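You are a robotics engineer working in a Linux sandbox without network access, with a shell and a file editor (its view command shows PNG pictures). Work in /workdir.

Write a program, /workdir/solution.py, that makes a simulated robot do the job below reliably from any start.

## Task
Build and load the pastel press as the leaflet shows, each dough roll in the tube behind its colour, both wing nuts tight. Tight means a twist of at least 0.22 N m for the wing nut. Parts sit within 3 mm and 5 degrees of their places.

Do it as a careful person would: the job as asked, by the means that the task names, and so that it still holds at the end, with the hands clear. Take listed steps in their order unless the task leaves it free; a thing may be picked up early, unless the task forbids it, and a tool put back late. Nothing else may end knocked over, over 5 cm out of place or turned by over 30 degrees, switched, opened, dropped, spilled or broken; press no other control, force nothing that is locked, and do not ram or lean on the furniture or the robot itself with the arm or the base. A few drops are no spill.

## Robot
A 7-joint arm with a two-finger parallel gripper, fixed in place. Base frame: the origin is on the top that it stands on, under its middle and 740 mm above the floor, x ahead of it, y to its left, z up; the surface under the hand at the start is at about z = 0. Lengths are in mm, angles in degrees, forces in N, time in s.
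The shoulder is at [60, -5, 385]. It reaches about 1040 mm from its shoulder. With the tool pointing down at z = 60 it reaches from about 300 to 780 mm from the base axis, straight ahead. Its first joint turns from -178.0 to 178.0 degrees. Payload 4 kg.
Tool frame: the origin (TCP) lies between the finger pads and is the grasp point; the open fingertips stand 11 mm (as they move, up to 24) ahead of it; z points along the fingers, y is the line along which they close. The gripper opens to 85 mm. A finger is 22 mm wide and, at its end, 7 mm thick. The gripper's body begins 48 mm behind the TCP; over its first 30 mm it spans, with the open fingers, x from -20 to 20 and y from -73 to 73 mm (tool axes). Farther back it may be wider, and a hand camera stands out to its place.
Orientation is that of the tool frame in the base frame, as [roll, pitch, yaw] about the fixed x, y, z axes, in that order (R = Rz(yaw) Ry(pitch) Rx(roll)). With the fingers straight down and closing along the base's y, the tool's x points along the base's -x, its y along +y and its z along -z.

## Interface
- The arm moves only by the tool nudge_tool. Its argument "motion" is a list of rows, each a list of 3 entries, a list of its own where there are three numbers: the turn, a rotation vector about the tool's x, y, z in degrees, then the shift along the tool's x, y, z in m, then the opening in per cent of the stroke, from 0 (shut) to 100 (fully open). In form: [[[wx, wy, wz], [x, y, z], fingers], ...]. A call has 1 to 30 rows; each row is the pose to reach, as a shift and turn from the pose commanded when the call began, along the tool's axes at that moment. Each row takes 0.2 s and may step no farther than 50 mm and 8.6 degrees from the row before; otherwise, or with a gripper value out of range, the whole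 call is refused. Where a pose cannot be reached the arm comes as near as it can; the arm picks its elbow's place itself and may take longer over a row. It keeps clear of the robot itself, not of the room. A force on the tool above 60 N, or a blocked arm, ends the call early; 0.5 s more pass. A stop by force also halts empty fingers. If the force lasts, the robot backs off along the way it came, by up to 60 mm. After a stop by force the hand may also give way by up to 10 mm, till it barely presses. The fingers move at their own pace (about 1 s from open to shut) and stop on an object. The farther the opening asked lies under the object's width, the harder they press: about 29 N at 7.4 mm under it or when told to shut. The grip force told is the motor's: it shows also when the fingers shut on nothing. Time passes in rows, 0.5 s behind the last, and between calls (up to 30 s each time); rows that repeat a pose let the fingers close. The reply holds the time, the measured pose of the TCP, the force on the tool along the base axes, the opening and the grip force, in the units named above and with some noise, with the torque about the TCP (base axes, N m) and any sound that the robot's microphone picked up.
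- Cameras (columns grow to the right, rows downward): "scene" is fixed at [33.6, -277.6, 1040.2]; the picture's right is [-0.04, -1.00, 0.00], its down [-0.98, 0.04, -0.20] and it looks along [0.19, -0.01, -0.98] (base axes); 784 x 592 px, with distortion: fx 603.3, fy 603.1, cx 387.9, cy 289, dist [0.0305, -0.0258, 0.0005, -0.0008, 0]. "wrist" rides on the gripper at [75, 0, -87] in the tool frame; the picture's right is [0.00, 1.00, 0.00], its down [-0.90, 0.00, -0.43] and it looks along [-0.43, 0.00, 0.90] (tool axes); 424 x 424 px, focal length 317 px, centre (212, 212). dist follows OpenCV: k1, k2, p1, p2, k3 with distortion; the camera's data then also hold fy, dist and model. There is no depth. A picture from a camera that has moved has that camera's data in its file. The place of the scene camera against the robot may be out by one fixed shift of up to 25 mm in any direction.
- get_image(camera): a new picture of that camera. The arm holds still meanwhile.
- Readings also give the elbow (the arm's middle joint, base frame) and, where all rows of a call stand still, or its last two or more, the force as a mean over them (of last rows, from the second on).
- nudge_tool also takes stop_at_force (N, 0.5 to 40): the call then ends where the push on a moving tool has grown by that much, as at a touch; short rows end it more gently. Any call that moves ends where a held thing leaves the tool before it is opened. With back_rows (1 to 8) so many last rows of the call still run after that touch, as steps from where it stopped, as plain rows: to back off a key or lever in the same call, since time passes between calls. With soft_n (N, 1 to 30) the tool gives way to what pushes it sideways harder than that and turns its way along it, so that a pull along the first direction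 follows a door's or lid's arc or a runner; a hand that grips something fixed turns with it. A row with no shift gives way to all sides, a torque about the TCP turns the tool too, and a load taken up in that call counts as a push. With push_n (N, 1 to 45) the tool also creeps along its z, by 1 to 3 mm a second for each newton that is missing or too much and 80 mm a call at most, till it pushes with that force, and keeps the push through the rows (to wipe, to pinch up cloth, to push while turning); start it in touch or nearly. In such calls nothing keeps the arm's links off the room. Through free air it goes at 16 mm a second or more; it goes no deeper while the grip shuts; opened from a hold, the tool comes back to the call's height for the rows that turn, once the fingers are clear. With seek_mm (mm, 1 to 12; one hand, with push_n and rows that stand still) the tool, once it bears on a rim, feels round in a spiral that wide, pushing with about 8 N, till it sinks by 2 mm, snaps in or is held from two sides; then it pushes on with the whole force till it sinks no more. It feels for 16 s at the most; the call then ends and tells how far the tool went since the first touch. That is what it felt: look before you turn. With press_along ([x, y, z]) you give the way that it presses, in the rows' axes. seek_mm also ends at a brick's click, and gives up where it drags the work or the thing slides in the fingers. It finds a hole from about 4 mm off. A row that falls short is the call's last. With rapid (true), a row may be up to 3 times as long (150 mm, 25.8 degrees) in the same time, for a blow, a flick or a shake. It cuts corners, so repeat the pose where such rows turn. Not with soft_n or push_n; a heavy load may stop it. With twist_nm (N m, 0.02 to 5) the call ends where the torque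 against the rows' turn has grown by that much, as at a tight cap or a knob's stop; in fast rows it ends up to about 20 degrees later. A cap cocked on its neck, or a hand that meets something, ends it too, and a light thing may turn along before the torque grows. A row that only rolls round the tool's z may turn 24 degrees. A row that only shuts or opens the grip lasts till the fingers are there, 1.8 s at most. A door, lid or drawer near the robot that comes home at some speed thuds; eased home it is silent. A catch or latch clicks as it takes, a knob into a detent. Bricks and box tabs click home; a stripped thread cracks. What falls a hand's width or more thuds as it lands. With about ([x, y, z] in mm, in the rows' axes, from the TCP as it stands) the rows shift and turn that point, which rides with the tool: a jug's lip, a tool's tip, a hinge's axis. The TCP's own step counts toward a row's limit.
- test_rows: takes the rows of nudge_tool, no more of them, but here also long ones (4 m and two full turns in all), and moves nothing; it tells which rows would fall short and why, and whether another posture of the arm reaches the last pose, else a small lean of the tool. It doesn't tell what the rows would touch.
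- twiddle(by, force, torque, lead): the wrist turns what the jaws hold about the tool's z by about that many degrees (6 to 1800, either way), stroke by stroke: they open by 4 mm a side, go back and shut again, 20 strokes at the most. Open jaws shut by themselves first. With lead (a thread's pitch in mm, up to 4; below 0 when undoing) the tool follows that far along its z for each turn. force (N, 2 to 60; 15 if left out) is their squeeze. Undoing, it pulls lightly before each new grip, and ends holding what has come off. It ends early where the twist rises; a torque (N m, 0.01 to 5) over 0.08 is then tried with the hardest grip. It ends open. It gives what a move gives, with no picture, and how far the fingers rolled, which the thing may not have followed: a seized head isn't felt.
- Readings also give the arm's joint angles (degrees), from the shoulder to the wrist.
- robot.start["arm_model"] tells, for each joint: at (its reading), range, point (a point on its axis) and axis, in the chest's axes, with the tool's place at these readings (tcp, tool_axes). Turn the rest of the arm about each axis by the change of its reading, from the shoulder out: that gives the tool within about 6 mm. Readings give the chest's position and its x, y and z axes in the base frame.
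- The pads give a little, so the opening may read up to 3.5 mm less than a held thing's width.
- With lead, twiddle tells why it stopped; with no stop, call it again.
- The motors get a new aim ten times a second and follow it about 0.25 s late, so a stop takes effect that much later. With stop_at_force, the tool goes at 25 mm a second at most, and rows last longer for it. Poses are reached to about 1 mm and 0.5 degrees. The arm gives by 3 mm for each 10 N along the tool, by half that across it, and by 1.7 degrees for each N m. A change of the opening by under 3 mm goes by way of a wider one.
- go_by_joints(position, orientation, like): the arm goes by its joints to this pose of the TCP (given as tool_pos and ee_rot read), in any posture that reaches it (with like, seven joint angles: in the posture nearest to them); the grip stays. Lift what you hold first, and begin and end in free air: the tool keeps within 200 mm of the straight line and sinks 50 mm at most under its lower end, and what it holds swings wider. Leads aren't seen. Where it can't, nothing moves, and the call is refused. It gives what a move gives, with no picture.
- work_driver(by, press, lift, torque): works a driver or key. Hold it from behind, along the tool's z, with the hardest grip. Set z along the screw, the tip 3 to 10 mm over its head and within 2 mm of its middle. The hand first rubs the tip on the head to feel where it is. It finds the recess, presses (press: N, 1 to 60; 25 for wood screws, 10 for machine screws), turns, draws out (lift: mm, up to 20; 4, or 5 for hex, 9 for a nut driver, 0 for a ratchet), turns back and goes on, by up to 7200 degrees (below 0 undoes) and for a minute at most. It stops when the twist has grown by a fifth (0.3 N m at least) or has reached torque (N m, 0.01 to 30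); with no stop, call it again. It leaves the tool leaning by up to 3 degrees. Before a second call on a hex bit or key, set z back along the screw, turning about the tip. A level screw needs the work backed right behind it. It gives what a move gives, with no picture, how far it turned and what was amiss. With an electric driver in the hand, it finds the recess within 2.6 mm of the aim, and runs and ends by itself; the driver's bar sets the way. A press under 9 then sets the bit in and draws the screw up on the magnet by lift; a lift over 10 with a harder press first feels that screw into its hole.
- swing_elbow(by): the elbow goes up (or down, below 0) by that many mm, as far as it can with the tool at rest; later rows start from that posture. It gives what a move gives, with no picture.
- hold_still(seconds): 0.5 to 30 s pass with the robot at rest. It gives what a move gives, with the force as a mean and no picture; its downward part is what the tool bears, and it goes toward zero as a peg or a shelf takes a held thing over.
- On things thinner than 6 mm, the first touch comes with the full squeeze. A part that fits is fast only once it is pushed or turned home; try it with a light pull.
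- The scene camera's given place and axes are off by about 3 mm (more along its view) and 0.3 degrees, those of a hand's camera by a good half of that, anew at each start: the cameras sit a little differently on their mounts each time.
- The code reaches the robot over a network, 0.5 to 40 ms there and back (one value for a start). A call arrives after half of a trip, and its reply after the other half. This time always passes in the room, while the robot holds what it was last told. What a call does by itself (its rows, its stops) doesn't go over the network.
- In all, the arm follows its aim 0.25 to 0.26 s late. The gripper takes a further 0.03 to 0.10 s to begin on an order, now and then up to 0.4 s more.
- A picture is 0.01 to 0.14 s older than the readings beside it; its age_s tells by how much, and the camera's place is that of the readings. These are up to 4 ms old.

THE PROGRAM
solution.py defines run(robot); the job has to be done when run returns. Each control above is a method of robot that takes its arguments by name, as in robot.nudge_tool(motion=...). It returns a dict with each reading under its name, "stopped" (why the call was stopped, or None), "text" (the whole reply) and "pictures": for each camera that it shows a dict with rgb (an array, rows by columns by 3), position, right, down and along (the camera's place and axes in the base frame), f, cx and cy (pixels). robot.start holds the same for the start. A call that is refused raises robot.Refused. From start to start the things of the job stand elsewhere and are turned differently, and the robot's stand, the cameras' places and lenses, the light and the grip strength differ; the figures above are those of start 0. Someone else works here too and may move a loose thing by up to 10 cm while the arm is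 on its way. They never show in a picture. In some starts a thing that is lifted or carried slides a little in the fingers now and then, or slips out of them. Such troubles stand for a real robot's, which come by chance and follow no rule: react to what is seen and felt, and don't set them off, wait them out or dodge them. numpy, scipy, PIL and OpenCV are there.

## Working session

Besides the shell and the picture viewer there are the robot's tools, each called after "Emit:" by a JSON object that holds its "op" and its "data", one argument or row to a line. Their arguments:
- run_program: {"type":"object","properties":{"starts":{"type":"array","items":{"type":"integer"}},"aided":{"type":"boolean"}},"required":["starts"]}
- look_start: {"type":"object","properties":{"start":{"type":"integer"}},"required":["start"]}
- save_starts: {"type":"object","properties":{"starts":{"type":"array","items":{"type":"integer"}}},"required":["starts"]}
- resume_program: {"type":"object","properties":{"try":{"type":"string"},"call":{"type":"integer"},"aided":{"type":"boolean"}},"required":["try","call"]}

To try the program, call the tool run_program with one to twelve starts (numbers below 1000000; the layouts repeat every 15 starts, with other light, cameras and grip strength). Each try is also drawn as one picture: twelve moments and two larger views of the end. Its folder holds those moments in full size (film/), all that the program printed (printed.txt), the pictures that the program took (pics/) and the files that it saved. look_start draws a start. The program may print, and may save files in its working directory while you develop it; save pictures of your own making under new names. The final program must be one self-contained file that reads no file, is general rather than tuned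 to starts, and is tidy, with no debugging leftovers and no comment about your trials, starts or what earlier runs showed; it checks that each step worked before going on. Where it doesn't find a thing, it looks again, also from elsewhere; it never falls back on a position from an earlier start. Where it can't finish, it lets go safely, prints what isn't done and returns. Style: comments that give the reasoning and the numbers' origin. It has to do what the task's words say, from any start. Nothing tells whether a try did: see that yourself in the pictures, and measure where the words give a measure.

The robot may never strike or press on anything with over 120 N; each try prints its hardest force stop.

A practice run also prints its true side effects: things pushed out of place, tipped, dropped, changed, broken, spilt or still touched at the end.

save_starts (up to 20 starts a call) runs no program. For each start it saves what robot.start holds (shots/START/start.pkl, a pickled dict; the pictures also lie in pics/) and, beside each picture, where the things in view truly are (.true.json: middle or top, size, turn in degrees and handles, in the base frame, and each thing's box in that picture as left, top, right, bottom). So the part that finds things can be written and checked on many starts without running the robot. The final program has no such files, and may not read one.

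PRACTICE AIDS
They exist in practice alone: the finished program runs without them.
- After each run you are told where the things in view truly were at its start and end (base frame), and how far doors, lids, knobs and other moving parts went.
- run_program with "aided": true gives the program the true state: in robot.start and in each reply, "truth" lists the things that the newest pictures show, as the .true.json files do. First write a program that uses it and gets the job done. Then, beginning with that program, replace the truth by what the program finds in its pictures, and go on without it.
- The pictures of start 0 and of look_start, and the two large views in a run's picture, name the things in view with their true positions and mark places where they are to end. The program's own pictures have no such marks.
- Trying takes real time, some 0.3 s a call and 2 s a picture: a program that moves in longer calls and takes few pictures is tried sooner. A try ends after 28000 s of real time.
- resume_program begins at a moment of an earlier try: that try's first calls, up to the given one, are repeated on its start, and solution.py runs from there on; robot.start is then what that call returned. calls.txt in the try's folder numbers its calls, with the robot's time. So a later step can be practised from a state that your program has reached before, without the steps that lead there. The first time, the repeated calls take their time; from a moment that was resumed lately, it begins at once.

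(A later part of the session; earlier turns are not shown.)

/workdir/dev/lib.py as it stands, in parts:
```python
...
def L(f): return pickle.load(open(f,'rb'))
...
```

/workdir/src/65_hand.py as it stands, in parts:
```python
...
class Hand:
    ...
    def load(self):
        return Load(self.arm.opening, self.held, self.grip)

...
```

Emit:
{"op": "run_program", "data": {
  "starts": [8],
  "aided": true
}}

```text
start 8: the program ran to its end; ended at 739 s after 321 calls; force stops 0; side effects: pp bar is still touched; pp nut0 is still touched; picture: runs/012_start8/film.png
truly, at the start (base frame, mm): pastel press base middle [520.0, -91.0, 74.0], turned -77.0 degrees; plaster slab middle [700.0, -182.0, 16.0], turned 180.0 degrees; mould block middle [705.0, -262.0, 19.0], turned 180.0 degrees; pressure bar middle [700.0, -332.0, 16.0], turned 180.0 degrees; mould tube middle [273.0, -300.0, 36.0], turned 180.0 degrees; yellow dough roll middle [169.0, -184.0, 27.0], turned 180.0 degrees; ram middle [308.0, -261.0, 28.0], turned -15.0 degrees; mould tube middle [221.0, -300.0, 36.0], turned 180.0 degrees; blue dough roll middle [273.0, -184.0, 27.0], turned 180.0 degrees; ram middle [261.0, -391.0, 20.0], turned 42.0 degrees; mould tube middle [169.0, -300.0, 36.0], turned 180.0 degrees; brown dough roll middle [117.0, -184.0, 27.0], turned 180.0 degrees; ram middle [73.0, -249.0, 28.0], turned -130.0 degrees; mould tube middle [117.0, -300.0, 36.0], turned 180.0 degrees; white dough roll middle [221.0, -184.0, 27.0], turned 180.0 degrees; ram middle [309.0, -348.0, 28.0], turned 48.0 degrees
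truly, at the end (base frame, mm): pastel press base middle [520.0, -91.0, 74.0], turned -77.0 degrees; plaster slab middle [522.0, -93.0, 30.0], turned 103.0 degrees; mould block middle [520.0, -93.0, 49.0], turned 103.0 degrees; pressure bar middle [520.0, -77.0, 152.0], turned -76.0 degrees; mould tube middle [507.0, -40.0, 64.0], turned -120.0 degrees; ram middle [507.0, -39.0, 94.0], turned 14.0 degrees; mould tube middle [516.0, -76.0, 65.0], turned 179.0 degrees; blue dough roll middle [545.0, 4.0, 38.0], turned -80.0 degrees; ram middle [516.0, -75.0, 87.0], turned 49.0 degrees; wing nut middle [505.0, 7.0, 168.0], turned 104.0 degrees; press board middle [450.0, -262.0, 9.0], turned 180.0 degrees
Traceback (most recent call last):
  File "solution.py", line 2051, in run
    try: _run(_Log(robot))
         ~~~~^^^^^^^^^^^^^
  File "solution.py", line 2005, in run
    Job(robot).do()
    ~~~~~~~~~~~~~^^
  File "solution.py", line 2001, in do
    self.nut(x)
    ~~~~~~~~^^^
  File "solution.py", line 1958, in nut
    hand.go(seat.raised(16) @ home)
    ~~~~~~~^^^^^^^^^^^^^^^^^^^^^^^^
  File "solution.py", line 1296, in go
    raise Trouble(self.arm.stopped or "the arm can't get there")
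<run_path>.Trouble: the arm can't get there
```

```bash
cd /workdir && tail -n +22 runs/012_start8/notes.txt | cut -c1-230
```

```text
19 t61 -- slab 40.77 True [[  0.     0.    -1.  ]
 [-45.     0.    26.56]]
22 t81 hover slab 0.89 [ 0.39 -0.01 -1.12  0.3  -0.25 -0.01] [-15.8  75.   -2.4  30.8   2.   74.2  14.9]
25 t87 at grip [ 0.3  -0.14 -1.15  0.05 -0.15 -0.24]
26 t89 closed 49.90 [0.06 0.   0.31]
27 t91 lifted 49.90 [-0.04 -0.1  -1.48] [ 0.   -0.09 -0.02]
29 t97 in hand [0.6  0.59] [-0.5  -0.06 -0.06 -0.05 -0.45  0.06] [-0.15  0.13 -0.79 -0.16 -0.89 -0.08]
29 t97 press 0.58 0.62 [ 0.21  0.2  -0.02  0.02 -0.01  0.3 ] [0.1  0.32 0.72 0.49 0.68 0.18]
31 t101 over [ 0.12 -0.02  6.43 -0.14  0.11 -0.04] [ -5.3  53.2  12.5  97.8 -10.5  30.2 -54.6]
32 t102 feel stopped in row 7: the force on the tool changed by as much as was asked; the commanded pose now lies on the row's line, as far along as the tool got [ 0.   1.1 -0.8] [ 0.53  0.19 -7.66]
32 t102 down [-0.25  0.16  5.05 -0.04 -0.49 -0.02] [ 0.   1.1 -0.8]
36 t108 press 0.73 0.83 [-0.32 -0.16  0.01  0.01  0.   -0.01] [-0.31  0.38  1.59  1.33  1.51 -0.19]
36 t108 check slab [-0.84  0.5   0.17 -0.01  0.    0.04] (np.float64(0.8859530476124001), 110)
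36 t108 -- block 23.14 True [[ 0.    0.   -1.  ]
 [18.    0.   26.08]]
37 t110 straighten [  9.2  28.3  20.1 128.2  11.4   1.4 -34.7] True
41 t117 hover block 0.64 [-0.39 -0.31  0.17 -0.57 -0.02  0.  ] [-28.8  70.3 -19.8  45.2  20.9  67.   13.5]
44 t123 at grip [-0.14  0.11 -0.07  0.17 -0.18  0.03]
45 t125 closed 44.20 [-0.18 -0.09  0.31]
46 t127 lifted 44.20 [-0.3  -0.07 -1.15] [0.   0.02 0.03]
48 t132 in hand [0.89 0.89] [-0.24  0.04  0.23  0.12  0.04  0.04] [-0.24  0.03  0.24  0.2   0.04  0.04]
48 t132 press 0.74 0.85 [-0.37 -0.29  0.02  0.02 -0.01  0.28] [-0.39  0.02  0.88  0.18  1.23 -0.14]
50 t136 over [  0.19   0.01 110.47   0.11  -0.29  -0.18] [ -7.   38.5  -2.2  99.5   7.8  43.5 -77.1]
51 t137 feel stopped in row 4: the force on the tool changed by as much as was asked; the commanded pose now lies on the row's line, as far along as the tool got [ 0.4 -0.7 -0.8] [ 0.11 -0.37 -8.55]
52 t150 seek None [-2.19  2.87 29.9  -1.5  -0.08  0.01]
53 t152 feel stopped in row 11: the force on the tool changed by as much as was asked; the commanded pose now lies on the row's line, as far along as the tool got [-3.37 -0.96  3.13] [0.36 1.36 0.15]
54 t154 feel stopped in row 4: the force on the tool changed by as much as was asked; the commanded pose now lies on the row's line, as far along as the tool got [-1.5 -0.1  0.5] [ 0.33  1.38 -6.85]
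54 t154 down [-0.41  1.42  3.88 -0.08  0.11 -0.29] [-1.5 -0.1  0.5]
58 t159 press 0.75 0.87 [-0.33 -0.45  0.02  0.01  0.01 -0.03] [-0.76  0.16  1.76  1.54  1.14 -0.23]
58 t159 check block [-0.05  1.4   0.06  0.02 -0.01 -0.31] (np.float64(0.8525411219065484), 233)
58 t159 -- tube 16.03 True [[ 0.    0.   -1.  ]
 [-0.    0.   59.81]]
61 t171 hover tube 0.74 [ 0.14 -0.3  -1.05 -0.32 -0.14  0.46] [-47.1  34.9  11.  121.2 -15.2  25.3 -80.4]
64 t176 at grip [-1.07 -0.16  0.19 -0.26 -0.01 -0.25]
65 t178 closed 21.90 [ 0.17 -0.02 -0.01]
66 t180 lifted 21.90 [ 0.32 -0.08 -0.81] [ 0.    0.   -0.01]
68 t186 in hand [0.62 0.69] [-0.43  0.12  0.4   0.11 -0.94  0.  ] [-2.92  0.04  3.42  0.28  0.65 -0.  ]
68 t186 press 0.70 0.85 [ 0.24 -0.11  0.01 -0.02  0.01 -0.12] [ 0.26  0.13  2.82  0.13  0.41 -0.21]
68 t186 holder [ 0.43 -0.02  0.   -0.01  0.    0.02]
70 t190 over [ 0.59  0.14 24.22 -0.11 -0.    0.08] [ -1.8  43.    0.6 104.    5.7  34.5 -94.2]
71 t192 feel stopped in row 8: the force on the tool changed by as much as was asked; the commanded pose now lies on the row's line, as far along as the tool got [ 0.1  0.3 -0.9] [-0.96 -0.31 -2.93]
72 t210 seek None [-0.31 -1.56 -0.69  0.   -0.11 -0.12]
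74 t213 feel stopped in row 4: the force on the tool changed by as much as was asked; the commanded pose now lies on the row's line, as far along as the tool got [-0.8  1.4  0.2] [ 0.97  0.34 -2.43]
74 t213 down [-0.66  0.76 -0.56  0.39 -0.3  -0.01] [-0.8  1.4  0.2]
78 t218 press 0.70 0.77 [ 1.61 -0.19 -0.1   0.   -0.    0.14] [-0.37  0.24  2.78  0.81  1.71 -0.12]
78 t218 check tube [-2.05  1.85 -0.23 -0.01 -0.01  0.04] (np.float64(0.580908233718969), 73)
78 t218 -- tube 16.44 True [[ 0.    0.   -1.  ]
 [-0.    0.   59.81]]
81 t227 hover tube 0.72 [-0.39  0.19 -0.75  0.24 -0.    0.01] [-61.8  33.1   0.4 126.5  -1.1  20.1 -26.5]
84 t233 at grip [ 1.51 -0.81 -0.48  0.08  0.05  0.35]
85 t235 closed 22.00 [0.01 0.1  0.41]
86 t237 lifted 22.00 [-0.36 -0.22 -0.46] [-0.01  0.   -0.02]
88 t243 in hand [0.65 0.73] [-0.49  0.18  0.51 -0.52 -0.77 -0.01] [-2.94  0.02  3.34 -0.81  0.74  0.01]
88 t243 press 0.75 0.88 [ 1.3  -0.28 -0.07  0.   -0.   -0.02] [ 0.15  0.03  2.    0.32  1.25 -0.17]
88 t243 holder [ 1.12 -0.51 -0.05  0.01 -0.02  0.39]
90 t247 over [-0.74  0.91 24.59 -0.01 -0.07 -0.23] [ -6.3  42.9   1.4 102.9   4.5  34.4 -88. ]
91 t249 feel stopped in row 7: the force on the tool changed by as much as was asked; the commanded pose now lies on the row's line, as far along as the tool got [-1.5  0.4  1. ] [ 1.04 -0.71 -3.49]
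92 t256 seek stopped in row 3: it sank and bears again, or is held from two sides; the commanded pose is now the measured one [ 3.22  1.94 -1.2   0.36 -0.66  0.19]
94 t260 feel stopped in row 8: the force on the tool changed by as much as was asked; the commanded pose now lies on the row's line, as far along as the tool got [-0.9  0.8  0.4] [-1.16 -0.14 -1.36]
94 t260 down [ 1.12 -0.15 -1.63 -0.01  0.03 -0.23] [-0.9  0.8  0.4]
98 t265 press 0.64 0.75 [ 0.41 -0.63 -0.05  0.01  0.02 -0.28] [-0.53  0.71  2.7   1.9   1.28 -0.29]
98 t265 check tube [-2.36  0.95 -0.13 -0.01 -0.01  0.01] (np.float64(0.6685696549754575), 73)
98 t265 -- tube 16.43 True [[ 0.    0.   -1.  ]
 [-0.    0.   59.81]]
101 t274 hover tube 0.72 [ 0.1   0.18 -0.31  0.11 -0.11  0.27] [-69.1  31.8   0.8 130.2  -1.3  17.7 -18.9]
104 t279 at grip [-0.18  0.28  0.07 -0.    0.01  0.07]
105 t281 closed 21.70 [ 0.03 -0.01  0.34]
106 t283 lifted 21.70 [-0.21 -0.11 -0.55] [-0.03  0.03 -0.02]
109 t291 in hand [0.59 0.63] [-0.25  0.2   0.52 -0.1  -0.91 -0.  ] [ 0.92  0.54 -1.68  0.43 -1.29  0.01]
109 t291 press 0.67 0.82 [ 0.08 -0.32 -0.03 -0.04  0.03 -0.52] [-0.36  0.37  1.7   1.11  0.9  -0.29]
109 t291 holder [ 0.37 -0.41 -0.   -0.04  0.01 -0.54]
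111 t295 over [ 0.25  0.85 24.84  0.08  0.19 -0.21] [ -8.   44.4   2.   99.6   6.9  36.7 -88.2]
114 t301 feel stopped in row 7: the force on the tool changed by as much as was asked; the commanded pose now lies on the row's line, as far along as the tool got [-0.8  1.8 -0.4] [-0.54  0.39 -4.2 ]
114 t301 down [ 0.51  0.48  1.19  0.08  0.09 -0.21] [-0.8  1.8 -0.4]
118 t307 press 0.74 0.77 [-0.19 -0.41  0.02  0.    0.    0.  ] [-0.68 -0.07  1.62  0.47  0.8  -0.08]
118 t307 check tube [-1.98  1.42 -0.13 -0.01 -0.01  0.03] (np.float64(0.6937056071033292), 73)
118 t307 -- tube 16.50 True [[ 0.    0.   -1.  ]
 [-0.    0.   59.81]]
121 t316 hover tube 0.74 [ 0.26 -0.3  -0.28 -0.09 -0.08  0.21] [-71.1  31.6  10.7 132.8 -19.7  16.9 -81.4]
124 t322 at grip [-0.61 -0.45 -0.05  0.01  0.08  0.01]
125 t323 closed 22.10 [-0.34  0.08  0.09]
126 t325 lifted 22.10 [-0.25  0.14 -0.78] [ 0.03 -0.02  0.02]
129 t333 in hand [0.62 0.63] [-0.21  0.11 -0.43 -0.37 -0.35 -0.  ] [ 1.22  0.48 -1.94  0.12 -1.42  0.01]
129 t333 press 0.68 0.71 [-0.13  0.15  0.02  0.01  0.    0.05] [-0.15  0.39  1.4   0.24  0.24 -0.01]
129 t333 holder [ 0.07 -0.18 -0.01  0.01 -0.    0.11]
131 t337 over [ 0.5   1.14 25.05  0.36 -0.01  0.31] [-17.4  45.7  -6.   96.4  14.5  39.2 -74.6]
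134 t344 feel stopped in row 8: the force on the tool changed by as much as was asked; the commanded pose now lies on the row's line, as far along as the tool got [-0.4  1.3  0.9] [-0.6   0.12 -3.91]
134 t344 down [ 0.65  0.11  0.91 -0.04 -0.02  0.21] [-0.4  1.3  0.9]
138 t349 press 0.76 0.78 [ 0.01  0.12  0.03 -0.01  0.01 -0.06] [-0.15  0.31  1.5   0.2   0.38 -0.18]
138 t349 check tube [-1.41  1.71 -0.13 -0.01 -0.01  0.02] (np.float64(0.6984658275837473), 73)
138 t349 -- yellow roll 34.06 True [[ 0.17  0.   -0.98]
 [-3.22  0.   50.27]]
141 t355 hover yellow roll 0.66 [-0.27  0.78 -0.23 -0.04  0.   -0.08] [-68.7  34.3 -12.3 137.2  18.7  20.2 -20.7]
144 t361 at grip [ 0.25  0.21 -1.23 -0.03 -0.04 -0.38]
145 t362 closed 14.40 [-0.14 -0.05  0.21]
146 t364 lifted 14.40 [-0.14  0.03  0.03] [-0.02 -0.01  0.  ]
148 t371 in hand [0.75 0.86] [-1.02 -0.03  0.36  0.02 -2.01 -0.  ] [-2.71 -0.02  2.85  0.04 -1.58 -0.01]
148 t371 press 0.69 0.74 [0.55 0.1  0.03 0.01 0.01 0.04] [0.32 0.13 1.5  0.26 0.32 0.04]
148 t371 holder [ 0.04  0.2  -0.   -0.   -0.    0.  ]
150 t374 over [-0.95 -0.58 57.3  -0.21  0.26 -0.09] [ -15.9   40.   -11.6  105.7    6.5   34.4 -105.2]
152 t379 down [-0.26  0.15 31.99  0.29  0.06 -0.12] [ 0.4   0.15 -0.4 ]
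156 t385 press 0.72 0.74 [-0.09 -0.26  0.06 -0.01  0.01 -0.02] [-0.57 -0.14  1.61  0.14  0.3   0.01]
156 t385 check yellow roll [0. 0. 0. 0. 0. 0.] (np.float64(0.0), 0)
156 t385 -- blue roll 18.63 True [[ 0.    0.   -1.  ]
 [-0.    0.   50.55]]
159 t393 hover blue roll 0.67 [-0.39 -0.12 -0.34 -0.15  0.04  0.03] [ -37.1   31.8    5.1  137.4  -14.8   11.3 -123.7]
162 t399 at grip [ 0.25  0.41  0.46  0.21  0.06 -0.12]
163 t400 closed 14.70 [ 0.12 -0.22 -0.16]
164 t403 lifted 14.70 [ 0.22  0.1  -0.18] [0.05 0.   0.02]
166 t408 in hand [0.64 0.7 ] [-0.34 -0.03  0.44  0.07 -1.74  0.  ] [-8.19  0.05  9.11  0.17  3.96 -0.01]
166 t408 press 0.67 0.72 [-0.29  0.31  0.07 -0.02  0.   -0.18] [-0.45  0.42  1.88  0.18  0.18 -0.22]
166 t408 holder [ 0.2  -0.4   0.03 -0.01  0.    0.02]
168 t411 over [ 0.51  0.49 58.16  0.13 -0.01  0.09] [ -12.9   39.9   -4.9  101.6    5.7   39.1 -101.8]
170 t415 feel stopped in row 3: the force on the tool changed by as much as was asked; the commanded pose now lies on the row's line, as far along as the tool got [0.3 0.  0.7] [ -1.86  -0.6  -15.07]
170 t415 down [ 0.84 -0.49 48.16  0.13 -0.01  0.09] [0.3 0.  0.7]
174 t421 press 0.74 0.77 [-0.04 -0.23  0.03  0.03 -0.    0.19] [-0.79 -0.08  1.3   0.24  0.52  0.24]
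174 t421 check blue roll [ 0.  0.  0.  0. -0.  0.] (np.float64(0.0), 0)
174 t421 -- brown roll 48.63 True [[ 0.34  0.   -0.94]
 [-0.71  0.   51.49]]
177 t429 hover brown roll 0.64 [-0.57  0.09 -0.33 -0.04  0.05  0.  ] [-73.4  38.3  -7.3 130.7  12.7  31.9  -5.6]
180 t435 at grip [-0.53 -0.99 -0.3  -0.14 -0.18 -0.27]
181 t436 closed 14.40 [ 0.08  0.04 -0.02]
182 t438 lifted 14.40 [-0.25  0.07  0.12] [0.   0.   0.01]
184 t444 in hand [0.67 0.73] [-0.99  0.44  0.48 -0.45 -2.05  0.18] [-1.89  0.18  1.97 -0.89 -1.9   0.31]
184 t444 press 0.61 0.70 [ 0.16  0.05  0.06  0.   -0.   -0.04] [0.52 0.2  2.17 0.61 0.47 0.01]
184 t444 holder [-0.17  0.24 -0.02 -0.    0.    0.01]
186 t448 over [ 0.5  -0.45 57.75 -0.2   0.17 -0.14] [-28.3  42.4  -9.6 100.4 -11.9  38.2 -76.2]
188 t453 down [-0.17  0.21 32.41 -0.14 -0.03  0.39] [0.4  1.18 0.42]
192 t459 press 0.71 0.73 [-0.24  0.15  0.06  0.01  0.   -0.07] [-0.39  0.4   1.    0.35  0.15 -0.08]
192 t459 check brown roll [ 0.  0.  0.  0. -0.  0.] (np.float64(0.0), 0)
192 t459 -- white roll 34.05 True [[ 0.17  0.   -0.98]
 [ 4.48  0.   52.65]]
195 t467 hover white roll 0.48 [-0.08 -0.23 -0.25 -0.03 -0.21  0.01] [-55.4  33.8  -5.2 133.5   3.2  22.5 -13. ]
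198 t473 at grip [ 0.22  0.13  0.45 -0.07  0.09 -0.12]
199 t474 closed 14.50 [-0.19  0.24 -0.18]
200 t476 lifted 14.50 [0.46 0.15 0.06] [ 0.01  0.03 -0.01]
202 t482 in hand [0.79 0.8 ] [-0.71  0.05  0.2  -0.05 -1.66  0.01] [-1.37  0.02  1.39 -0.11 -1.46  0.02]
202 t482 press 0.71 0.76 [ 0.43 -0.21 -0.01  0.    0.   -0.01] [ 0.5  -0.    1.43  0.43  0.26  0.07]
202 t482 holder [ 0.21  0.06  0.01 -0.    0.    0.01]
204 t486 over [ 0.54 -0.71 56.8   0.1  -0.13 -0.06] [-21.3  45.1  -5.5  91.    1.5  48.4 -60.9]
206 t491 down [ 0.24 -0.32 31.6  -0.2   0.07 -0.11] [0.05 1.4  0.15]
210 t497 press 0.79 0.81 [-0.43  0.27  0.07 -0.   -0.   -0.12] [-0.4   0.3   1.    0.13 -0.03 -0.09]
210 t497 check white roll [ 0.  0.  0. -0.  0. -0.] (np.float64(0.0), 0)
210 t497 -- ram 15.94 True [[ 0.    0.   -1.  ]
 [-0.    0.   50.31]]
213 t508 hover ram 0.69 [ 0.52 -0.03 -1.13 -0.19 -0.37  0.15] [-39.5  35.9   9.3 123.3 -14.1  21.9 -74.9]
216 t514 at grip [ 0.27 -0.39 -0.2   0.07 -0.15  0.06]
217 t515 closed 21.50 [-0.04 -0.4   0.  ]
218 t517 lifted 21.50 [-0.26  0.29  0.17] [ 0.   -0.04 -0.02]
220 t523 in hand [0.72 0.77] [-0.47  0.11  0.49 -0.12 -0.15 -0.  ] [-1.33  0.07  1.56 -0.2  -0.08  0.  ]
220 t523 press 0.71 0.73 [ 0.48 -0.12  0.01  0.01 -0.    0.12] [ 0.39 -0.08  1.52  0.23  0.06  0.01]
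220 t523 holder [-0.36  0.22 -0.03 -0.   -0.    0.01]
222 t527 over [-0.17 -0.83 19.49  0.04 -0.    0.11] [   2.1   40.1    6.1  104.3    0.5   36.8 -104.5]
225 t532 feel stopped in row 6: the force on the tool changed by as much as was asked; the commanded pose now lies on the row's line, as far along as the tool got [ 0.  -0.2  1.3] [-1.07 -0.74 -4.32]
225 t532 down [ 1.06 -0.69  1.33  0.04 -0.    0.11] [ 0.  -0.2  1.3]
229 t538 press 0.76 0.77 [-0.13  0.06  0.03  0.02  0.01  0.06] [-0.66  0.3   1.04  0.33  0.38  0.03]
229 t538 check ram [-1.78  0.26 -0.06 -0.01 -0.01  0.02] (np.float64(0.8058666074393779), 60)
229 t538 -- ram 16.33 True [[ 0.    0.   -1.  ]
 [-0.    0.   50.31]]
232 t546 hover ram 0.73 [ 0.45 -0.   -1.37  0.03 -0.54  0.3 ] [-54.3  39.9   0.2 110.5  -0.1  29.3 -35. ]
235 t552 at grip [-0.46  0.54  0.13 -0.04  0.06 -0.01]
236 t554 closed 22.10 [-0.05 -0.16  0.21]
237 t556 lifted 22.10 [-0.1  -0.43 -0.16] [-0.01 -0.01  0.01]
239 t562 in hand [0.77 0.77] [-0.62  0.2   0.38 -0.32 -0.06  0.  ] [-1.24  0.08  1.17 -0.53  0.21  0.  ]
239 t562 press 0.76 0.76 [ 0.02 -0.18  0.01 -0.01 -0.   -0.02] [-0.02 -0.03  0.94  0.14  0.06 -0.07]
239 t562 holder [ 0.21  0.13  0.01 -0.    0.    0.01]
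241 t566 over [ 0.18 -0.36 18.89  0.05  0.16 -0.34] [ -3.3  41.    3.9 102.    3.3  37.6 -88.1]
244 t572 down [ 0.58 -0.36 -3.15  0.04  0.06 -0.24] [-0.52  0.84  0.34]
248 t577 press 0.69 0.70 [-0.52  0.11  0.08  0.   -0.   -0.02] [-0.86  0.53  1.39  0.82  0.84 -0.01]
248 t577 check ram [-1.7   0.91 -0.2  -0.01 -0.03  0.01] (np.float64(0.8567270057552336), 61)
248 t577 -- ram 16.35 True [[ 0.    0.   -1.  ]
 [-0.    0.   50.31]]
251 t585 hover ram 0.72 [ 1.2  -0.82 -0.22 -0.04 -0.43  0.22] [-61.1  42.    3.2 107.9  -3.9  30.2 -38.4]
254 t591 at grip [-0.12  0.21 -0.27 -0.03 -0.11 -0.27]
255 t593 closed 21.70 [-0.13  0.08  0.38]
256 t595 lifted 21.70 [-0.26 -0.25 -0.1 ] [ 0.03 -0.04  0.01]
258 t601 in hand [0.74 0.75] [-0.77  0.14  0.24 -0.2   0.06  0.  ] [-1.38  0.04  1.01 -0.41  0.39  0.  ]
258 t601 press 0.76 0.78 [ 0.3   0.01  0.02 -0.01 -0.01 -0.04] [ 0.43  0.1   0.99  0.11 -0.06 -0.07]
258 t601 holder [ 0.86  0.1   0.07 -0.01  0.    0.02]
260 t605 over [-0.27  0.67 19.99  0.21  0.34  0.05] [ -8.2  41.7   2.9  99.2   4.   39.8 -84.7]
263 t611 feel stopped in row 8: the force on the tool changed by as much as was asked; the commanded pose now lies on the row's line, as far along as the tool got [-0.3  0.3  1.4] [ 0.22 -0.19 -3.63]
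263 t611 down [-0.08 -0.16  0.63  0.01 -0.16  0.06] [-0.3  0.3  1.4]
267 t617 press 0.79 0.80 [-0.19 -0.06  0.04 -0.    0.   -0.02] [-0.59  0.18  1.41  0.51  0.75  0.  ]
267 t617 check ram [-1.33  0.65 -0.08 -0.01 -0.02  0.01] (np.float64(0.8330549432155864), 61)
267 t617 -- ram 32.89 True [[ 0.17  0.   -0.98]
 [-3.01  0.   50.04]]
271 t628 hover ram 0.73 [-0.21  0.16  0.09  0.11  0.01 -0.01] [ -55.1   35.8   28.3  136.2  -26.1   20.1 -105.2]
274 t634 at grip [-0.39 -0.57  0.22  0.24  0.18 -0.11]
275 t636 closed 21.70 [-0.11 -0.27  0.3 ]
276 t638 lifted 21.70 [ 0.42  0.31 -0.01] [ 0.   -0.01 -0.02]
276 t638 straighten [ -63.    41.7   19.6  138.1  -31.4   10.  -100.1] True
280 t650 in hand [0.71 0.7 ] [-0.21  0.09  0.33 -0.36 -0.75 -0.07] [-3.47  0.13  3.83 -0.41  2.05 -0.06]
280 t650 press 0.77 0.77 [ 0.35  0.31  0.01 -0.   -0.01  0.06] [ 0.41  0.47  1.37  0.03 -0.07  0.24]
280 t650 holder [ 0.29  0.05  0.02 -0.    0.    0.  ]
282 t654 over [-0.34 -0.28 19.15 -0.12 -0.04  0.08] [-27.7  43.2 -27.1 106.   52.6  37.7 -81.6]
285 t660 feel stopped in row 9: the force on the tool changed by as much as was asked; the commanded pose now lies on the row's line, as far along as the tool got [0.13 1.5  4.84] [ 0.43 -0.42 -2.38]
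285 t660 down [-0.    0.38 -0.58 -0.03 -0.03  0.  ] [0.13 1.5  4.84]
289 t664 press 0.76 0.80 [-0.29 -0.44  0.    0.    0.02 -0.03] [-0.67 -0.23  1.27  0.3   0.77 -0.06]
289 t664 check ram [ 0.73 -1.02 -0.05  0.02  0.01 -0.01] (np.float64(0.8534312837939882), 61)
289 t664 -- bar 28.96 True [[  0.     0.    -1.  ]
 [-18.     0.    28.25]]
292 t672 hover bar 0.86 [ 0.11  0.45 -0.82  1.25 -0.51  0.01] [ -30.1   72.9   -9.8   35.5   11.    71.5 -156.2]
295 t678 at grip [-1.33 -0.66  0.87  0.04  0.01 -0.01]
296 t680 closed 29.90 [-0.4   0.18  0.26]
297 t682 lifted 29.90 [ 0.12 -0.08 -2.14] [ 0.   -0.01 -0.03]
299 t688 in hand [0.82 0.82] [ 0.52  0.29  0.04 -0.01  0.15 -0.08] [ 0.52  0.3   0.11  0.    0.21 -0.08]
299 t688 press 0.61 0.61 [ 0.25 -0.03 -0.    0.03  0.    0.26] [ 0.33  1.21  1.32  0.45  0.09 -0.34]
301 t692 over [ 0.46  0.1  30.84 -0.02 -0.62  0.15] [-27.8  43.3 -29.3  96.4  31.2  49.7 -92.4]
302 t694 feel stopped in row 4: the force on the tool changed by as much as was asked; the commanded pose now lies on the row's line, as far along as the tool got [-0.1  0.1 -2. ] [-0.43  0.18 -6.07]
303 t704 seek None [ 7.87  0.95 28.45 -0.32  0.27  0.02]
304 t705 feel stopped in row 3: the force on the tool changed by as much as was asked; the commanded pose now lies on the row's line, as far along as the tool got [ 0.9 -1.2 -0.7] [ -7.89   2.18 -24.76]
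305 t706 feel stopped in row 4: the force on the tool changed by as much as was asked; the commanded pose now lies on the row's line, as far along as the tool got [ 0.1  0.  -1.8] [ -7.04   2.91 -31.88]
305 t706 down [ 6.88  2.78 28.84 -0.32  0.18  0.12] [ 0.1  0.  -1.8]
309 t711 press 0.60 0.63 [-0.44  0.04  0.04 -0.01  0.01 -0.18] [-0.32  0.7   1.37  1.41  1.67 -0.56]
309 t711 check bar [ 0.03  3.46 -0.12 -0.03  0.02  0.42] (np.float64(0.40745853397800386), 155)
309 t711 -- wing nut 20.28 True [[ 0.    0.   -1.  ]
 [-0.    0.   26.81]]
312 t717 hover wing nut 0.65 [ 0.11  0.16 -0.41 -0.28 -0.13  0.65] [-43.7  56.3 -18.6  79.9  21.6  47.4 -95.2]
315 t723 at grip [ 0.89  0.5   0.49  0.15 -0.03  0.24]
316 t725 closed 22.20 [0.1  0.01 0.17]
317 t727 lifted 22.20 [ 0.07  0.01 -0.41] [ 0.04 -0.01  0.  ]
320 t737 in hand [0.66 0.68] [-0.43 -0.07 -0.02 -0.06  0.87  0.34] [-0.36 -0.04 -0.22 -0.28  1.96  0.46]
320 t737 press 0.53 0.57 [ 0.44  1.92  0.05  0.07 -0.04  1.12] [ 0.71  0.6   1.2  -1.31 -0.45  0.25]
321 t739 Traceback (most recent call last):
  File "solution.py", line 2051, in run
    try: _run(_Log(robot))
         ~~~~^^^^^^^^^^^^^
  File "solution.py", line 2005, in run
    Job(robot).do()
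    ~~~~~~~~~~~~~^^
  File "solution.py", line 2001, in do
    self.nut(x)
    ~~~~~~~~^^^
  File "solution.py", line 1958, in nut
    hand.go(seat.raised(16) @ home)
    ~~~~~~~^^^^^^^^^^^^^^^^^^^^^^^^
  File "solution.py", line 1296, in go
    raise Trouble(self.arm.stopped or "the arm can't get there")
<run_path>.Trouble: the arm can't get there

321 t739 END real 1019 cpu 119
```

View /workdir/runs/012_start8/film.png

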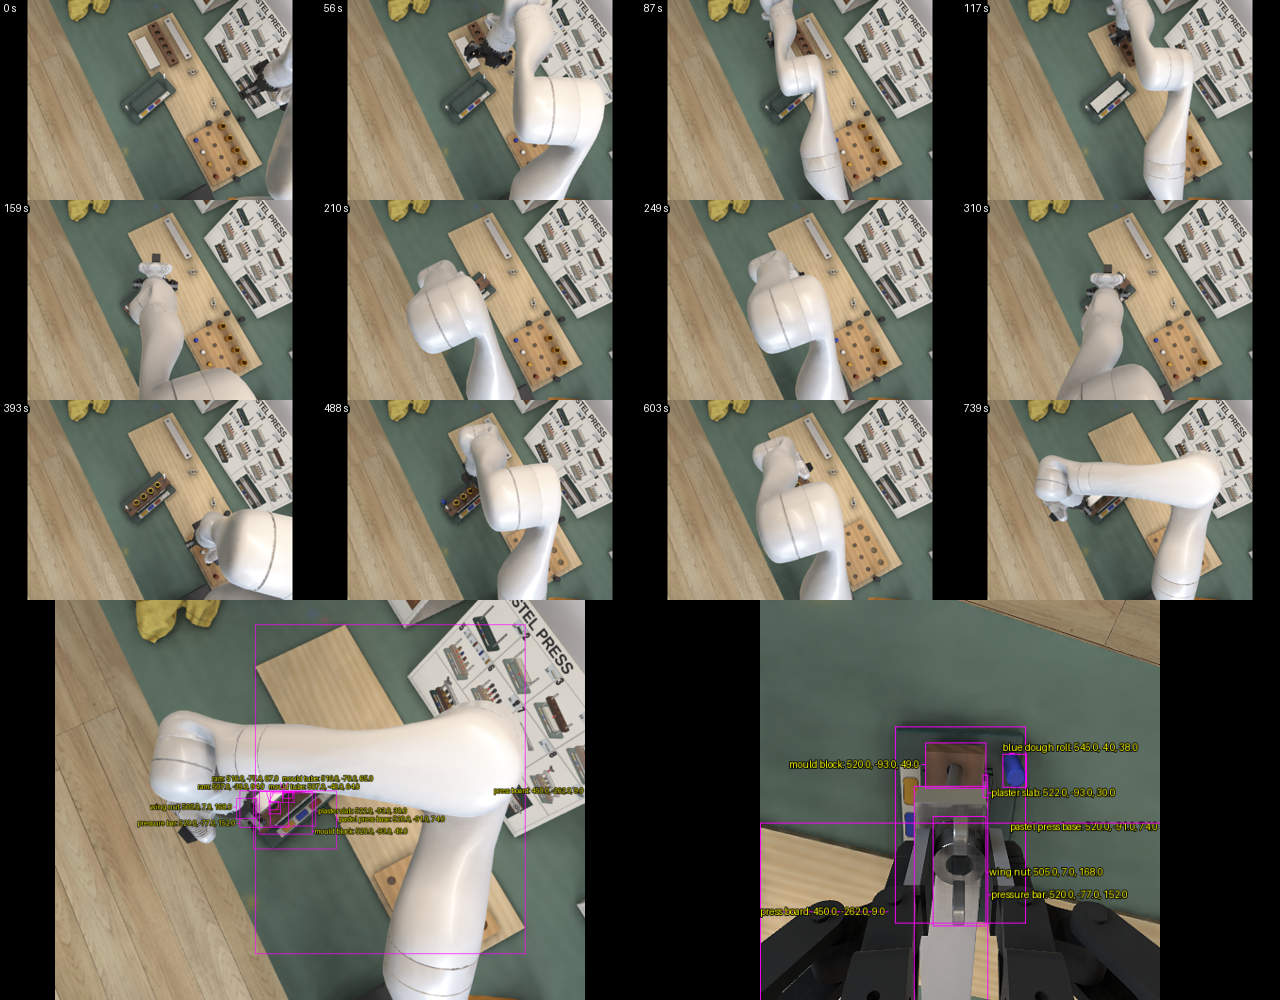

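```bash
cd /workdir && grep -E "^(32|51|52|53|54|71|72|91|92|170|302|303|321) " runs/012_start8/log.txt | cut -c1-900; python3 - <<'P'
import pickle
f=open('runs/012_start8/log.pkl','rb'); L=[]
while True:
    try: L.append(pickle.load(f))
    except EOFError: break
n,name,kw,rep=L[29]
print(n,name,rep.keys())
for t in rep['truth']: print(t)
P
ls -la --time-style=full-iso runs | tail -22; ls runs/012_start8 | head -5; cat dev/lib.py
```

```text
32 nudge_tool {'stop_at_force': 4, 'rows': 12, 'last': [[-0.0, -0.0, -0.0], [-0.0, -0.02, 9.51], 49.4]} => t: 102.4 | tool_pos: [532.8, -135.8, 55.7] | ee_rot: [177.8, -3.6, -76.4] | contact_force: [0.0, 1.1, -0.8] | wrist_torque: [0.07, 0.02, 0.01] | grip_width: 49.9 | finger_force: 38.7 | joint angles: [-6.0, 53.5, 12.0, 97.3, -10.6, 30.7, -54.1] | stopped in row 7: the force on the tool changed by as much as was asked; the commanded pose now lies on the row's line, as far along as the tool got
51 nudge_tool {'stop_at_force': 3, 'rows': 12, 'last': [[0.1, 0.2, -0.1], [0.08, 0.06, 9.14], 42.4]} => t: 137.4 | tool_pos: [521.3, -64.8, 170.7] | ee_rot: [177.6, -3.4, -76.5] | contact_force: [0.4, -0.7, -0.8] | wrist_torque: [0.04, 0.02, 0.01] | grip_width: 44.2 | finger_force: 38.7 | joint angles: [-6.9, 38.6, -2.2, 99.6, 7.8, 43.3, -77.1] | stopped in row 4: the force on the tool changed by as much as was asked; the commanded pose now lies on the row's line, as far along as the tool got
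52 nudge_tool {'push_n': 8, 'seek_mm': 3, 'press_along': [np.float64(0.006950417835091646), np.float64(-0.002141644052044983), np.float64(0.9999735521765925)], 'rows': 3, 'last': [[0.0, 0.0, 0.0], [0.0, 0.0, 0.0], 42.4]} => t: 149.6 | tool_pos: [516.1, -73.6, 91.6] | ee_rot: [179.1, -3.5, -76.4] | contact_force: [-0.1, 0.0, -1.0] | mean force: [0.34, -0.09, 1.74] | wrist_torque: [0.02, -0.01, 0.01] | grip_width: 44.2 | finger_force: 39.1 | joint angles: [-7.2, 46.6, -0.4, 104.0, 8.1, 29.3, -76.6] | the tool went since the first touch: [-4.3, -9.3, -79.4]
53 nudge_tool {'stop_at_force': 5, 'rows': 11, 'last': [[-1.5, 0.1, 0.0], [-2.09, -2.94, 26.01], 42.4]} => t: 152.2 | tool_pos: [517.2, -73.2, 65.4] | ee_rot: [177.7, -3.7, -76.7] | contact_force: [-1.7, -0.5, 0.3] | mean force: [-3.37, -0.96, 3.13] | wrist_torque: [0.0, -0.04, -0.03] | grip_width: 44.2 | finger_force: 39.2 | joint angles: [-6.0, 50.3, 0.7, 102.5, 8.0, 28.4, -77.4] | stopped in row 11: the force on the tool changed by as much as was asked; the commanded pose now lies on the row's line, as far along as the tool got
54 nudge_tool {'stop_at_force': 4, 'rows': 9, 'last': [[-0.1, -0.1, -0.3], [-0.35, -1.37, 6.85], 42.4]} => t: 153.6 | tool_pos: [517.2, -73.2, 65.4] | ee_rot: [177.7, -3.7, -76.7] | contact_force: [-1.5, -0.1, 0.5] | wrist_torque: [-0.09, -0.08, -0.02] | grip_width: 44.2 | finger_force: 38.9 | joint angles: [-5.9, 50.3, 0.7, 102.5, 7.9, 28.4, -77.4] | stopped in row 4: the force on the tool changed by as much as was asked; the commanded pose now lies on the row's line, as far along as the tool got
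71 nudge_tool {'stop_at_force': 3, 'rows': 10, 'last': [[-0.0, 0.0, 0.0], [0.28, -0.12, 7.4], 16.5]} => t: 191.8 | tool_pos: [510.6, -35.5, 115.7] | ee_rot: [178.6, -3.6, -91.7] | contact_force: [0.1, 0.3, -0.9] | wrist_torque: [-0.01, -0.02, -0.01] | grip_width: 21.9 | finger_force: 38.7 | joint angles: [-1.7, 43.5, 0.7, 104.0, 5.6, 34.0, -94.2] | stopped in row 8: the force on the tool changed by as much as was asked; the commanded pose now lies on the row's line, as far along as the tool got
72 nudge_tool {'push_n': 8, 'seek_mm': 3, 'press_along': [np.float64(0.011478458715019658), np.float64(-0.002980928418240269), np.float64(0.9999296770529891)], 'rows': 3, 'last': [[0.0, 0.0, 0.0], [0.0, 0.0, 0.0], 16.5]} => t: 210.2 | tool_pos: [511.3, -38.4, 95.2] | ee_rot: [178.5, -3.5, -91.9] | contact_force: [-0.9, 5.0, 6.9] | mean force: [-0.31, 1.5, 6.52] | wrist_torque: [0.1, -0.01, -0.06] | grip_width: 21.9 | finger_force: 38.8 | joint angles: [-1.0, 46.1, 2.5, 103.9, 3.2, 31.5, -91.9] | the tool went since the first touch: [2.0, -0.9, -0.3]
91 nudge_tool {'stop_at_force': 3, 'rows': 10, 'last': [[-0.0, 0.1, -0.2], [-0.48, -0.72, 7.59], 16.5]} => t: 248.6 | tool_pos: [518.4, -76.2, 119.6] | ee_rot: [179.5, -3.5, -91.1] | contact_force: [-1.5, 0.4, 1.0] | wrist_torque: [0.02, -0.02, -0.01] | grip_width: 22.0 | finger_force: 38.3 | joint angles: [-6.3, 43.5, 1.4, 102.6, 4.6, 34.0, -87.5] | stopped in row 7: the force on the tool changed by as much as was asked; the commanded pose now lies on the row's line, as far along as the tool got
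92 nudge_tool {'push_n': 8, 'seek_mm': 3, 'press_along': [np.float64(0.01327987239170777), np.float64(0.013188497015305422), np.float64(0.9998248389271684)], 'rows': 3, 'last': [[0.0, 0.0, 0.0], [0.0, 0.0, 0.0], 16.5]} => t: 256.5 | tool_pos: [515.8, -74.2, 97.7] | ee_rot: [179.2, -2.9, -91.2] | contact_force: [0.0, -0.2, 0.4] | mean force: [-0.31, 0.71, 5.5] | wrist_torque: [-0.01, -0.01, -0.04] | grip_width: 22.0 | finger_force: 38.7 | joint angles: [-6.4, 46.1, 1.6, 103.1, 3.6, 31.3, -86.7] | the tool went since the first touch: [-2.5, 1.6, -22.1] | stopped in row 3: it sank and bears again, or is held from two sides; the commanded pose is now the measured one
170 nudge_tool {'stop_at_force': 5, 'rows': 8, 'last': [[0.0, 0.0, 0.0], [1.16, 0.06, 17.27], 14.1]} => t: 415.2 | tool_pos: [516.2, -79.7, 142.8] | ee_rot: [179.6, -0.5, -106.5] | contact_force: [0.3, 0.0, 0.7] | wrist_torque: [0.0, -0.04, 0.0] | grip_width: 14.7 | finger_force: 7.7 | joint angles: [-12.8, 41.1, -4.5, 101.8, 5.6, 37.7, -101.6] | stopped in row 3: the force on the tool changed by as much as was asked; the commanded pose now lies on the row's line, as far along as the tool got
302 nudge_tool {'stop_at_force': 3, 'rows': 10, 'last': [[-0.0, 0.2, 0.1], [0.07, -0.02, 7.56], 25.9]} => t: 693.8 | tool_pos: [528.3, -97.5, 172.1] | ee_rot: [178.1, -3.1, -76.2] | contact_force: [-0.1, 0.1, -2.0] | wrist_torque: [0.01, -0.01, -0.02] | grip_width: 29.9 | finger_force: 39.5 | joint angles: [-27.9, 43.3, -29.1, 96.9, 31.3, 48.9, -92.5] | stopped in row 4: the force on the tool changed by as much as was asked; the commanded pose now lies on the row's line, as far along as the tool got
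303 nudge_tool {'push_n': 8, 'seek_mm': 3, 'press_along': [np.float64(0.011442644998287012), np.float64(0.0057707719267574625), np.float64(0.9999181437153974)], 'rows': 3, 'last': [[0.0, 0.0, 0.0], [0.0, 0.0, 0.0], 25.9]} => t: 703.8 | tool_pos: [525.6, -90.4, 171.1] | ee_rot: [178.1, -3.9, -76.3] | contact_force: [-0.4, 3.9, 6.9] | mean force: [0.2, -0.37, 5.46] | wrist_torque: [-0.16, -0.06, -0.19] | grip_width: 29.9 | finger_force: 39.0 | joint angles: [-25.6, 42.4, -27.2, 98.2, 30.7, 47.7, -93.5] | the tool went since the first touch: [-2.7, 7.1, -0.6]
321 nudge_tool {'rows': 5, 'last': [[-0.0, -0.0, -1.4], [-0.46, -1.01, 24.75], 16.5]} => t: 739.1 | tool_pos: [505.2, 8.7, 180.5] | ee_rot: [-177.6, 3.8, 105.7] | contact_force: [-4.0, -0.4, 28.5] | mean force: [-4.26, 0.11, 28.58] | wrist_torque: [-0.05, 0.33, -0.03] | grip_width: 22.2 | finger_force: 31.2 | joint angles: [-33.6, 57.2, -67.3, 101.5, 60.5, 69.1, 51.0]
29 get_image dict_keys(['stopped', 'text', 'taken', 'truth', 'pictures'])
{'name': 'pastel press base', 'centre': [520.0, -91.0, 74.0], 'size': [220.0, 110.0, 140.0], 'yaw': -77.0, 'tilt': 2, 'foot_top_z': [0.0, 149.0]}
{'name': 'plaster slab', 'centre': [523.0, -90.0, 61.0], 'size': [150.0, 50.0, 16.0], 'yaw': 103.0, 'tilt': 5, 'foot_top_z': [46.0, 76.0]}
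{'name': 'mould block', 'centre': [705.0, -262.0, 19.0], 'size': [212.0, 44.0, 22.0], 'yaw': 180.0, 'tilt': 0, 'foot_top_z': [8.0, 30.0]}
{'name': 'pressure bar', 'centre': [700.0, -332.0, 16.0], 'size': [212.0, 30.0, 16.0], 'yaw': 180.0, 'tilt': 0, 'foot_top_z': [8.0, 24.0]}
{'name': 'mould tube', 'centre': [273.0, -300.0, 36.0], 'size': [22.0, 22.0, 55.0], 'yaw': 180.0, 'tilt': 0, 'foot_top_z': [8.0, 63.0]}
{'name': 'yellow dough roll', 'centre': [169.0, -184.0, 27.0], 'size': [15.0, 15.0, 38.0], 'yaw': 180.0, 'tilt': 0, 'foot_top_z': [8.0, 46.0]}
{'name': 'ram', 'centre': [308.0, -261.0, 28.0], 'size': [22.0, 22.0, 40.0], 'yaw': -15.0, 'tilt': 0, 'foot_top_z': [8.0, 48.0]}
{'name': 'mould tube', 'centre': [221.0, -300.0, 36.0], 'size': [22.0, 22.0, 55.0], 'yaw': 180.0, 'tilt': 0, 'foot_top_z': [8.0, 63.0]}
{'name': 'blue dough roll', 'centre': [273.0, -184.0, 27.0], 'size': [15.0, 15.0, 38.0], 'yaw': 180.0, 'tilt': 0, 'foot_top_z': [8.0, 46.0]}
{'name': 'ram', 'centre': [261.0, -391.0, 20.0], 'size': [22.0, 22.0, 40.0], 'yaw': 42.0, 'tilt': 0, 'foot_top_z': [0.0, 40.0]}
{'name': 'mould tube', 'centre': [169.0, -300.0, 36.0], 'size': [22.0, 22.0, 55.0], 'yaw': 180.0, 'tilt': 0, 'foot_top_z': [8.0, 63.0]}
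{'name': 'brown dough roll', 'centre': [117.0, -184.0, 27.0], 'size': [15.0, 15.0, 38.0], 'yaw': 180.0, 'tilt': 0, 'foot_top_z': [8.0, 46.0]}
{'name': 'ram', 'centre': [73.0, -249.0, 28.0], 'size': [22.0, 22.0, 40.0], 'yaw': -130.0, 'tilt': 0, 'foot_top_z': [8.0, 48.0]}
{'name': 'mould tube', 'centre': [117.0, -300.0, 36.0], 'size': [22.0, 22.0, 55.0], 'yaw': 180.0, 'tilt': 0, 'foot_top_z': [8.0, 63.0]}
{'name': 'white dough roll', 'centre': [221.0, -184.0, 27.0], 'size': [15.0, 15.0, 38.0], 'yaw': 180.0, 'tilt': 0, 'foot_top_z': [8.0, 46.0]}
{'name': 'ram', 'centre': [309.0, -348.0, 28.0], 'size': [22.0, 22.0, 40.0], 'yaw': 48.0, 'tilt': 0, 'foot_top_z': [8.0, 48.0]}
drwxr-xr-x  4 agent agent 4096 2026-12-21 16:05:37.054822942 +0000 004_start2
drwxr-xr-x  4 agent agent 4096 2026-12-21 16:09:24.606830785 +0000 005_start5
drwxr-xr-x  4 agent agent 4096 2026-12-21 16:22:48.134858478 +0000 006_start2
drwxr-xr-x  4 agent agent 4096 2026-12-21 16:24:52.138862752 +0000 007_start2
drwxr-xr-x  4 agent agent 4096 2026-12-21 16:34:06.242881848 +0000 008_start15
drwxr-xr-x  4 agent agent 4096 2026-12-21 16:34:10.506881995 +0000 008_start16
drwxr-xr-x  4 agent agent 4096 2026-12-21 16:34:05.134881810 +0000 008_start18
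drwxr-xr-x  4 agent agent 4096 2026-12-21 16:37:25.574888718 +0000 009_start17
drwxr-xr-x  4 agent agent 4096 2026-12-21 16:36:58.362887780 +0000 009_start19
drwxr-xr-x  4 agent agent 4096 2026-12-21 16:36:32.366886884 +0000 009_start20
drwxr-xr-x  4 agent agent 4096 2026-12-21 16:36:33.134886911 +0000 009_start21
drwxr-xr-x  4 agent agent 4096 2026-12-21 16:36:30.250886812 +0000 009_start22
drwxr-xr-x  4 agent agent 4096 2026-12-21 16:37:26.446888748 +0000 009_start23
drwxr-xr-x  4 agent agent 4096 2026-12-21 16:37:01.746887897 +0000 009_start24
drwxr-xr-x  4 agent agent 4096 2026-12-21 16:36:29.198886775 +0000 009_start25
drwxr-xr-x  4 agent agent 4096 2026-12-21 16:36:56.070887701 +0000 009_start26
drwxr-xr-x  4 agent agent 4096 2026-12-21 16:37:24.538888683 +0000 009_start27
drwxr-xr-x  4 agent agent 4096 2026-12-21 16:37:20.378888539 +0000 009_start28
drwxr-xr-x  4 agent agent 4096 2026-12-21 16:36:58.440449843 +0000 009_start29
drwxr-xr-x  4 agent agent 4096 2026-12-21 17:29:13.734995839 +0000 010_start2
drwxr-xr-x  4 agent agent 4096 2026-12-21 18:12:47.195085910 +0000 011_start8
drwxr-xr-x  4 agent agent 4096 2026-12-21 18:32:31.599126730 +0000 012_start8
calls.txt
film
film.png
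log.pkl
log.txt
import glob,pickle,sys
for f in sorted(glob.glob('/workdir/src/[0-9]*.py')): exec(compile(open(f).read(),f,'exec'))
def note(*a): pass
def show(*a): pass
np.set_printoptions(precision=2,suppress=True,linewidth=200)
def L(f): return pickle.load(open(f,'rb'))
def save(f,im): cv2.imwrite(f,np.clip(im,0,255).astype('u1')[...,::-1])
def draw(v,things,s=2,others=(),crop=None,label=None):
    im=cv2.resize(np.clip(v.rgb,0,255).astype('u1'),None,fx=s,fy=s,interpolation=cv2.INTER_CUBIC)
    allp=[]
    for t in things:
        ot=[q for u in things if u is not t for q in u.solids()]+list(others)
        P,px,n=v.contour(t.model,t.T,ot)
        if not len(P): continue
        allp.append(px)
        o,w=v.find_edges(px,n,1.5)
        for p,oo,ww in zip(px,o,w):
            q=np.round((p+0.5)*s-0.5).astype(int)
            c=(0,255,0) if ww>0 and abs(oo)<0.5 else ((255,255,0) if ww>0 and abs(oo)<1.2 else (255,0,0))
            im[q[1]:q[1]+1+(s>2),q[0]:q[0]+1+(s>2)]=c
    if crop:
        c=v.project(things[0].middle)*s; h=crop*s//2
        im=np.pad(im,((h*2,h*2),(h*2,h*2),(0,0)))
        c=np.clip(c,-h,424*s+h).astype(int)+2*h
        im=im[c[1]-h:c[1]+h,c[0]-h:c[0]+h].copy()
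    if label: cv2.putText(im,label,(3,12),0,0.45,(255,0,255))
    return im
def grid(ims,cols):
    h=max(i.shape[0] for i in ims);w=max(i.shape[1] for i in ims)
    W=np.zeros((h*((len(ims)+cols-1)//cols),w*cols,3),'u1')
    for k,i in enumerate(ims): W[k//cols*h:k//cols*h+i.shape[0],k%cols*w:k%cols*w+i.shape[1]]=i
    return W
def desc(T): return '%s yaw %.2f tilt %s'%(T[:3,3],heading(T[:3,0]),np.degrees(T[:2,2]))
def records(run):
    f=open(glob.glob(f'/workdir/runs/{run}*')[0]+'/log.pkl','rb') if not run.startswith('/') else open(run+'/log.pkl','rb')
    while True:
        try: yield pickle.load(f)
        except Exception: return
def reading(r): return pose(r['tool_pos'],Rotation.from_euler('xyz',r['ee_rot'],degrees=True).as_matrix())
```

```bash
cd /workdir && ls runs/012_start8 | tr '\n' ' '; python3 - <<'P'
import cv2,numpy as np
ims=[cv2.imread('runs/012_start8/'+f) for f in ('s0029_aim.jpg','s0036_check.jpg')]
cv2.imwrite('v/a.jpg',np.hstack(ims))
P
```

```text
calls.txt film film.png log.pkl log.txt notes.txt pics printed.txt s0019_survey.jpg s0022_hover.jpg s0029_aim.jpg s0029_hand.jpg s0036_check.jpg s0041_hover.jpg s0048_aim.jpg s0048_hand.jpg s0058_check.jpg s0061_hover.jpg s0068_aim.jpg s0068_hand.jpg s0078_check.jpg s0081_hover.jpg s0088_aim.jpg s0088_hand.jpg s0098_check.jpg s0101_hover.jpg s0109_aim.jpg s0109_hand.jpg s0118_check.jpg s0121_hover.jpg s0129_aim.jpg s0129_hand.jpg s0138_check.jpg s0141_hover.jpg s0148_aim.jpg s0148_hand.jpg s0156_check.jpg s0159_hover.jpg s0166_aim.jpg s0166_hand.jpg s0174_check.jpg s0177_hover.jpg s0184_aim.jpg s0184_hand.jpg s0192_check.jpg s0195_hover.jpg s0202_aim.jpg s0202_hand.jpg s0210_check.jpg s0213_hover.jpg s0220_aim.jpg s0220_hand.jpg s0229_check.jpg s0232_hover.jpg s0239_aim.jpg s0239_hand.jpg s0248_check.jpg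 s0251_hover.jpg s0258_aim.jpg s0258_hand.jpg s0267_check.jpg s0271_hover.jpg s0280_aim.jpg s0280_hand.jpg s0289_check.jpg s0292_hover.jpg s0299_aim.jpg s0299_hand.jpg s0309_check.jpg s0312_hover.jpg s0320_aim.jpg s0320_hand.jpg solution.py 
```

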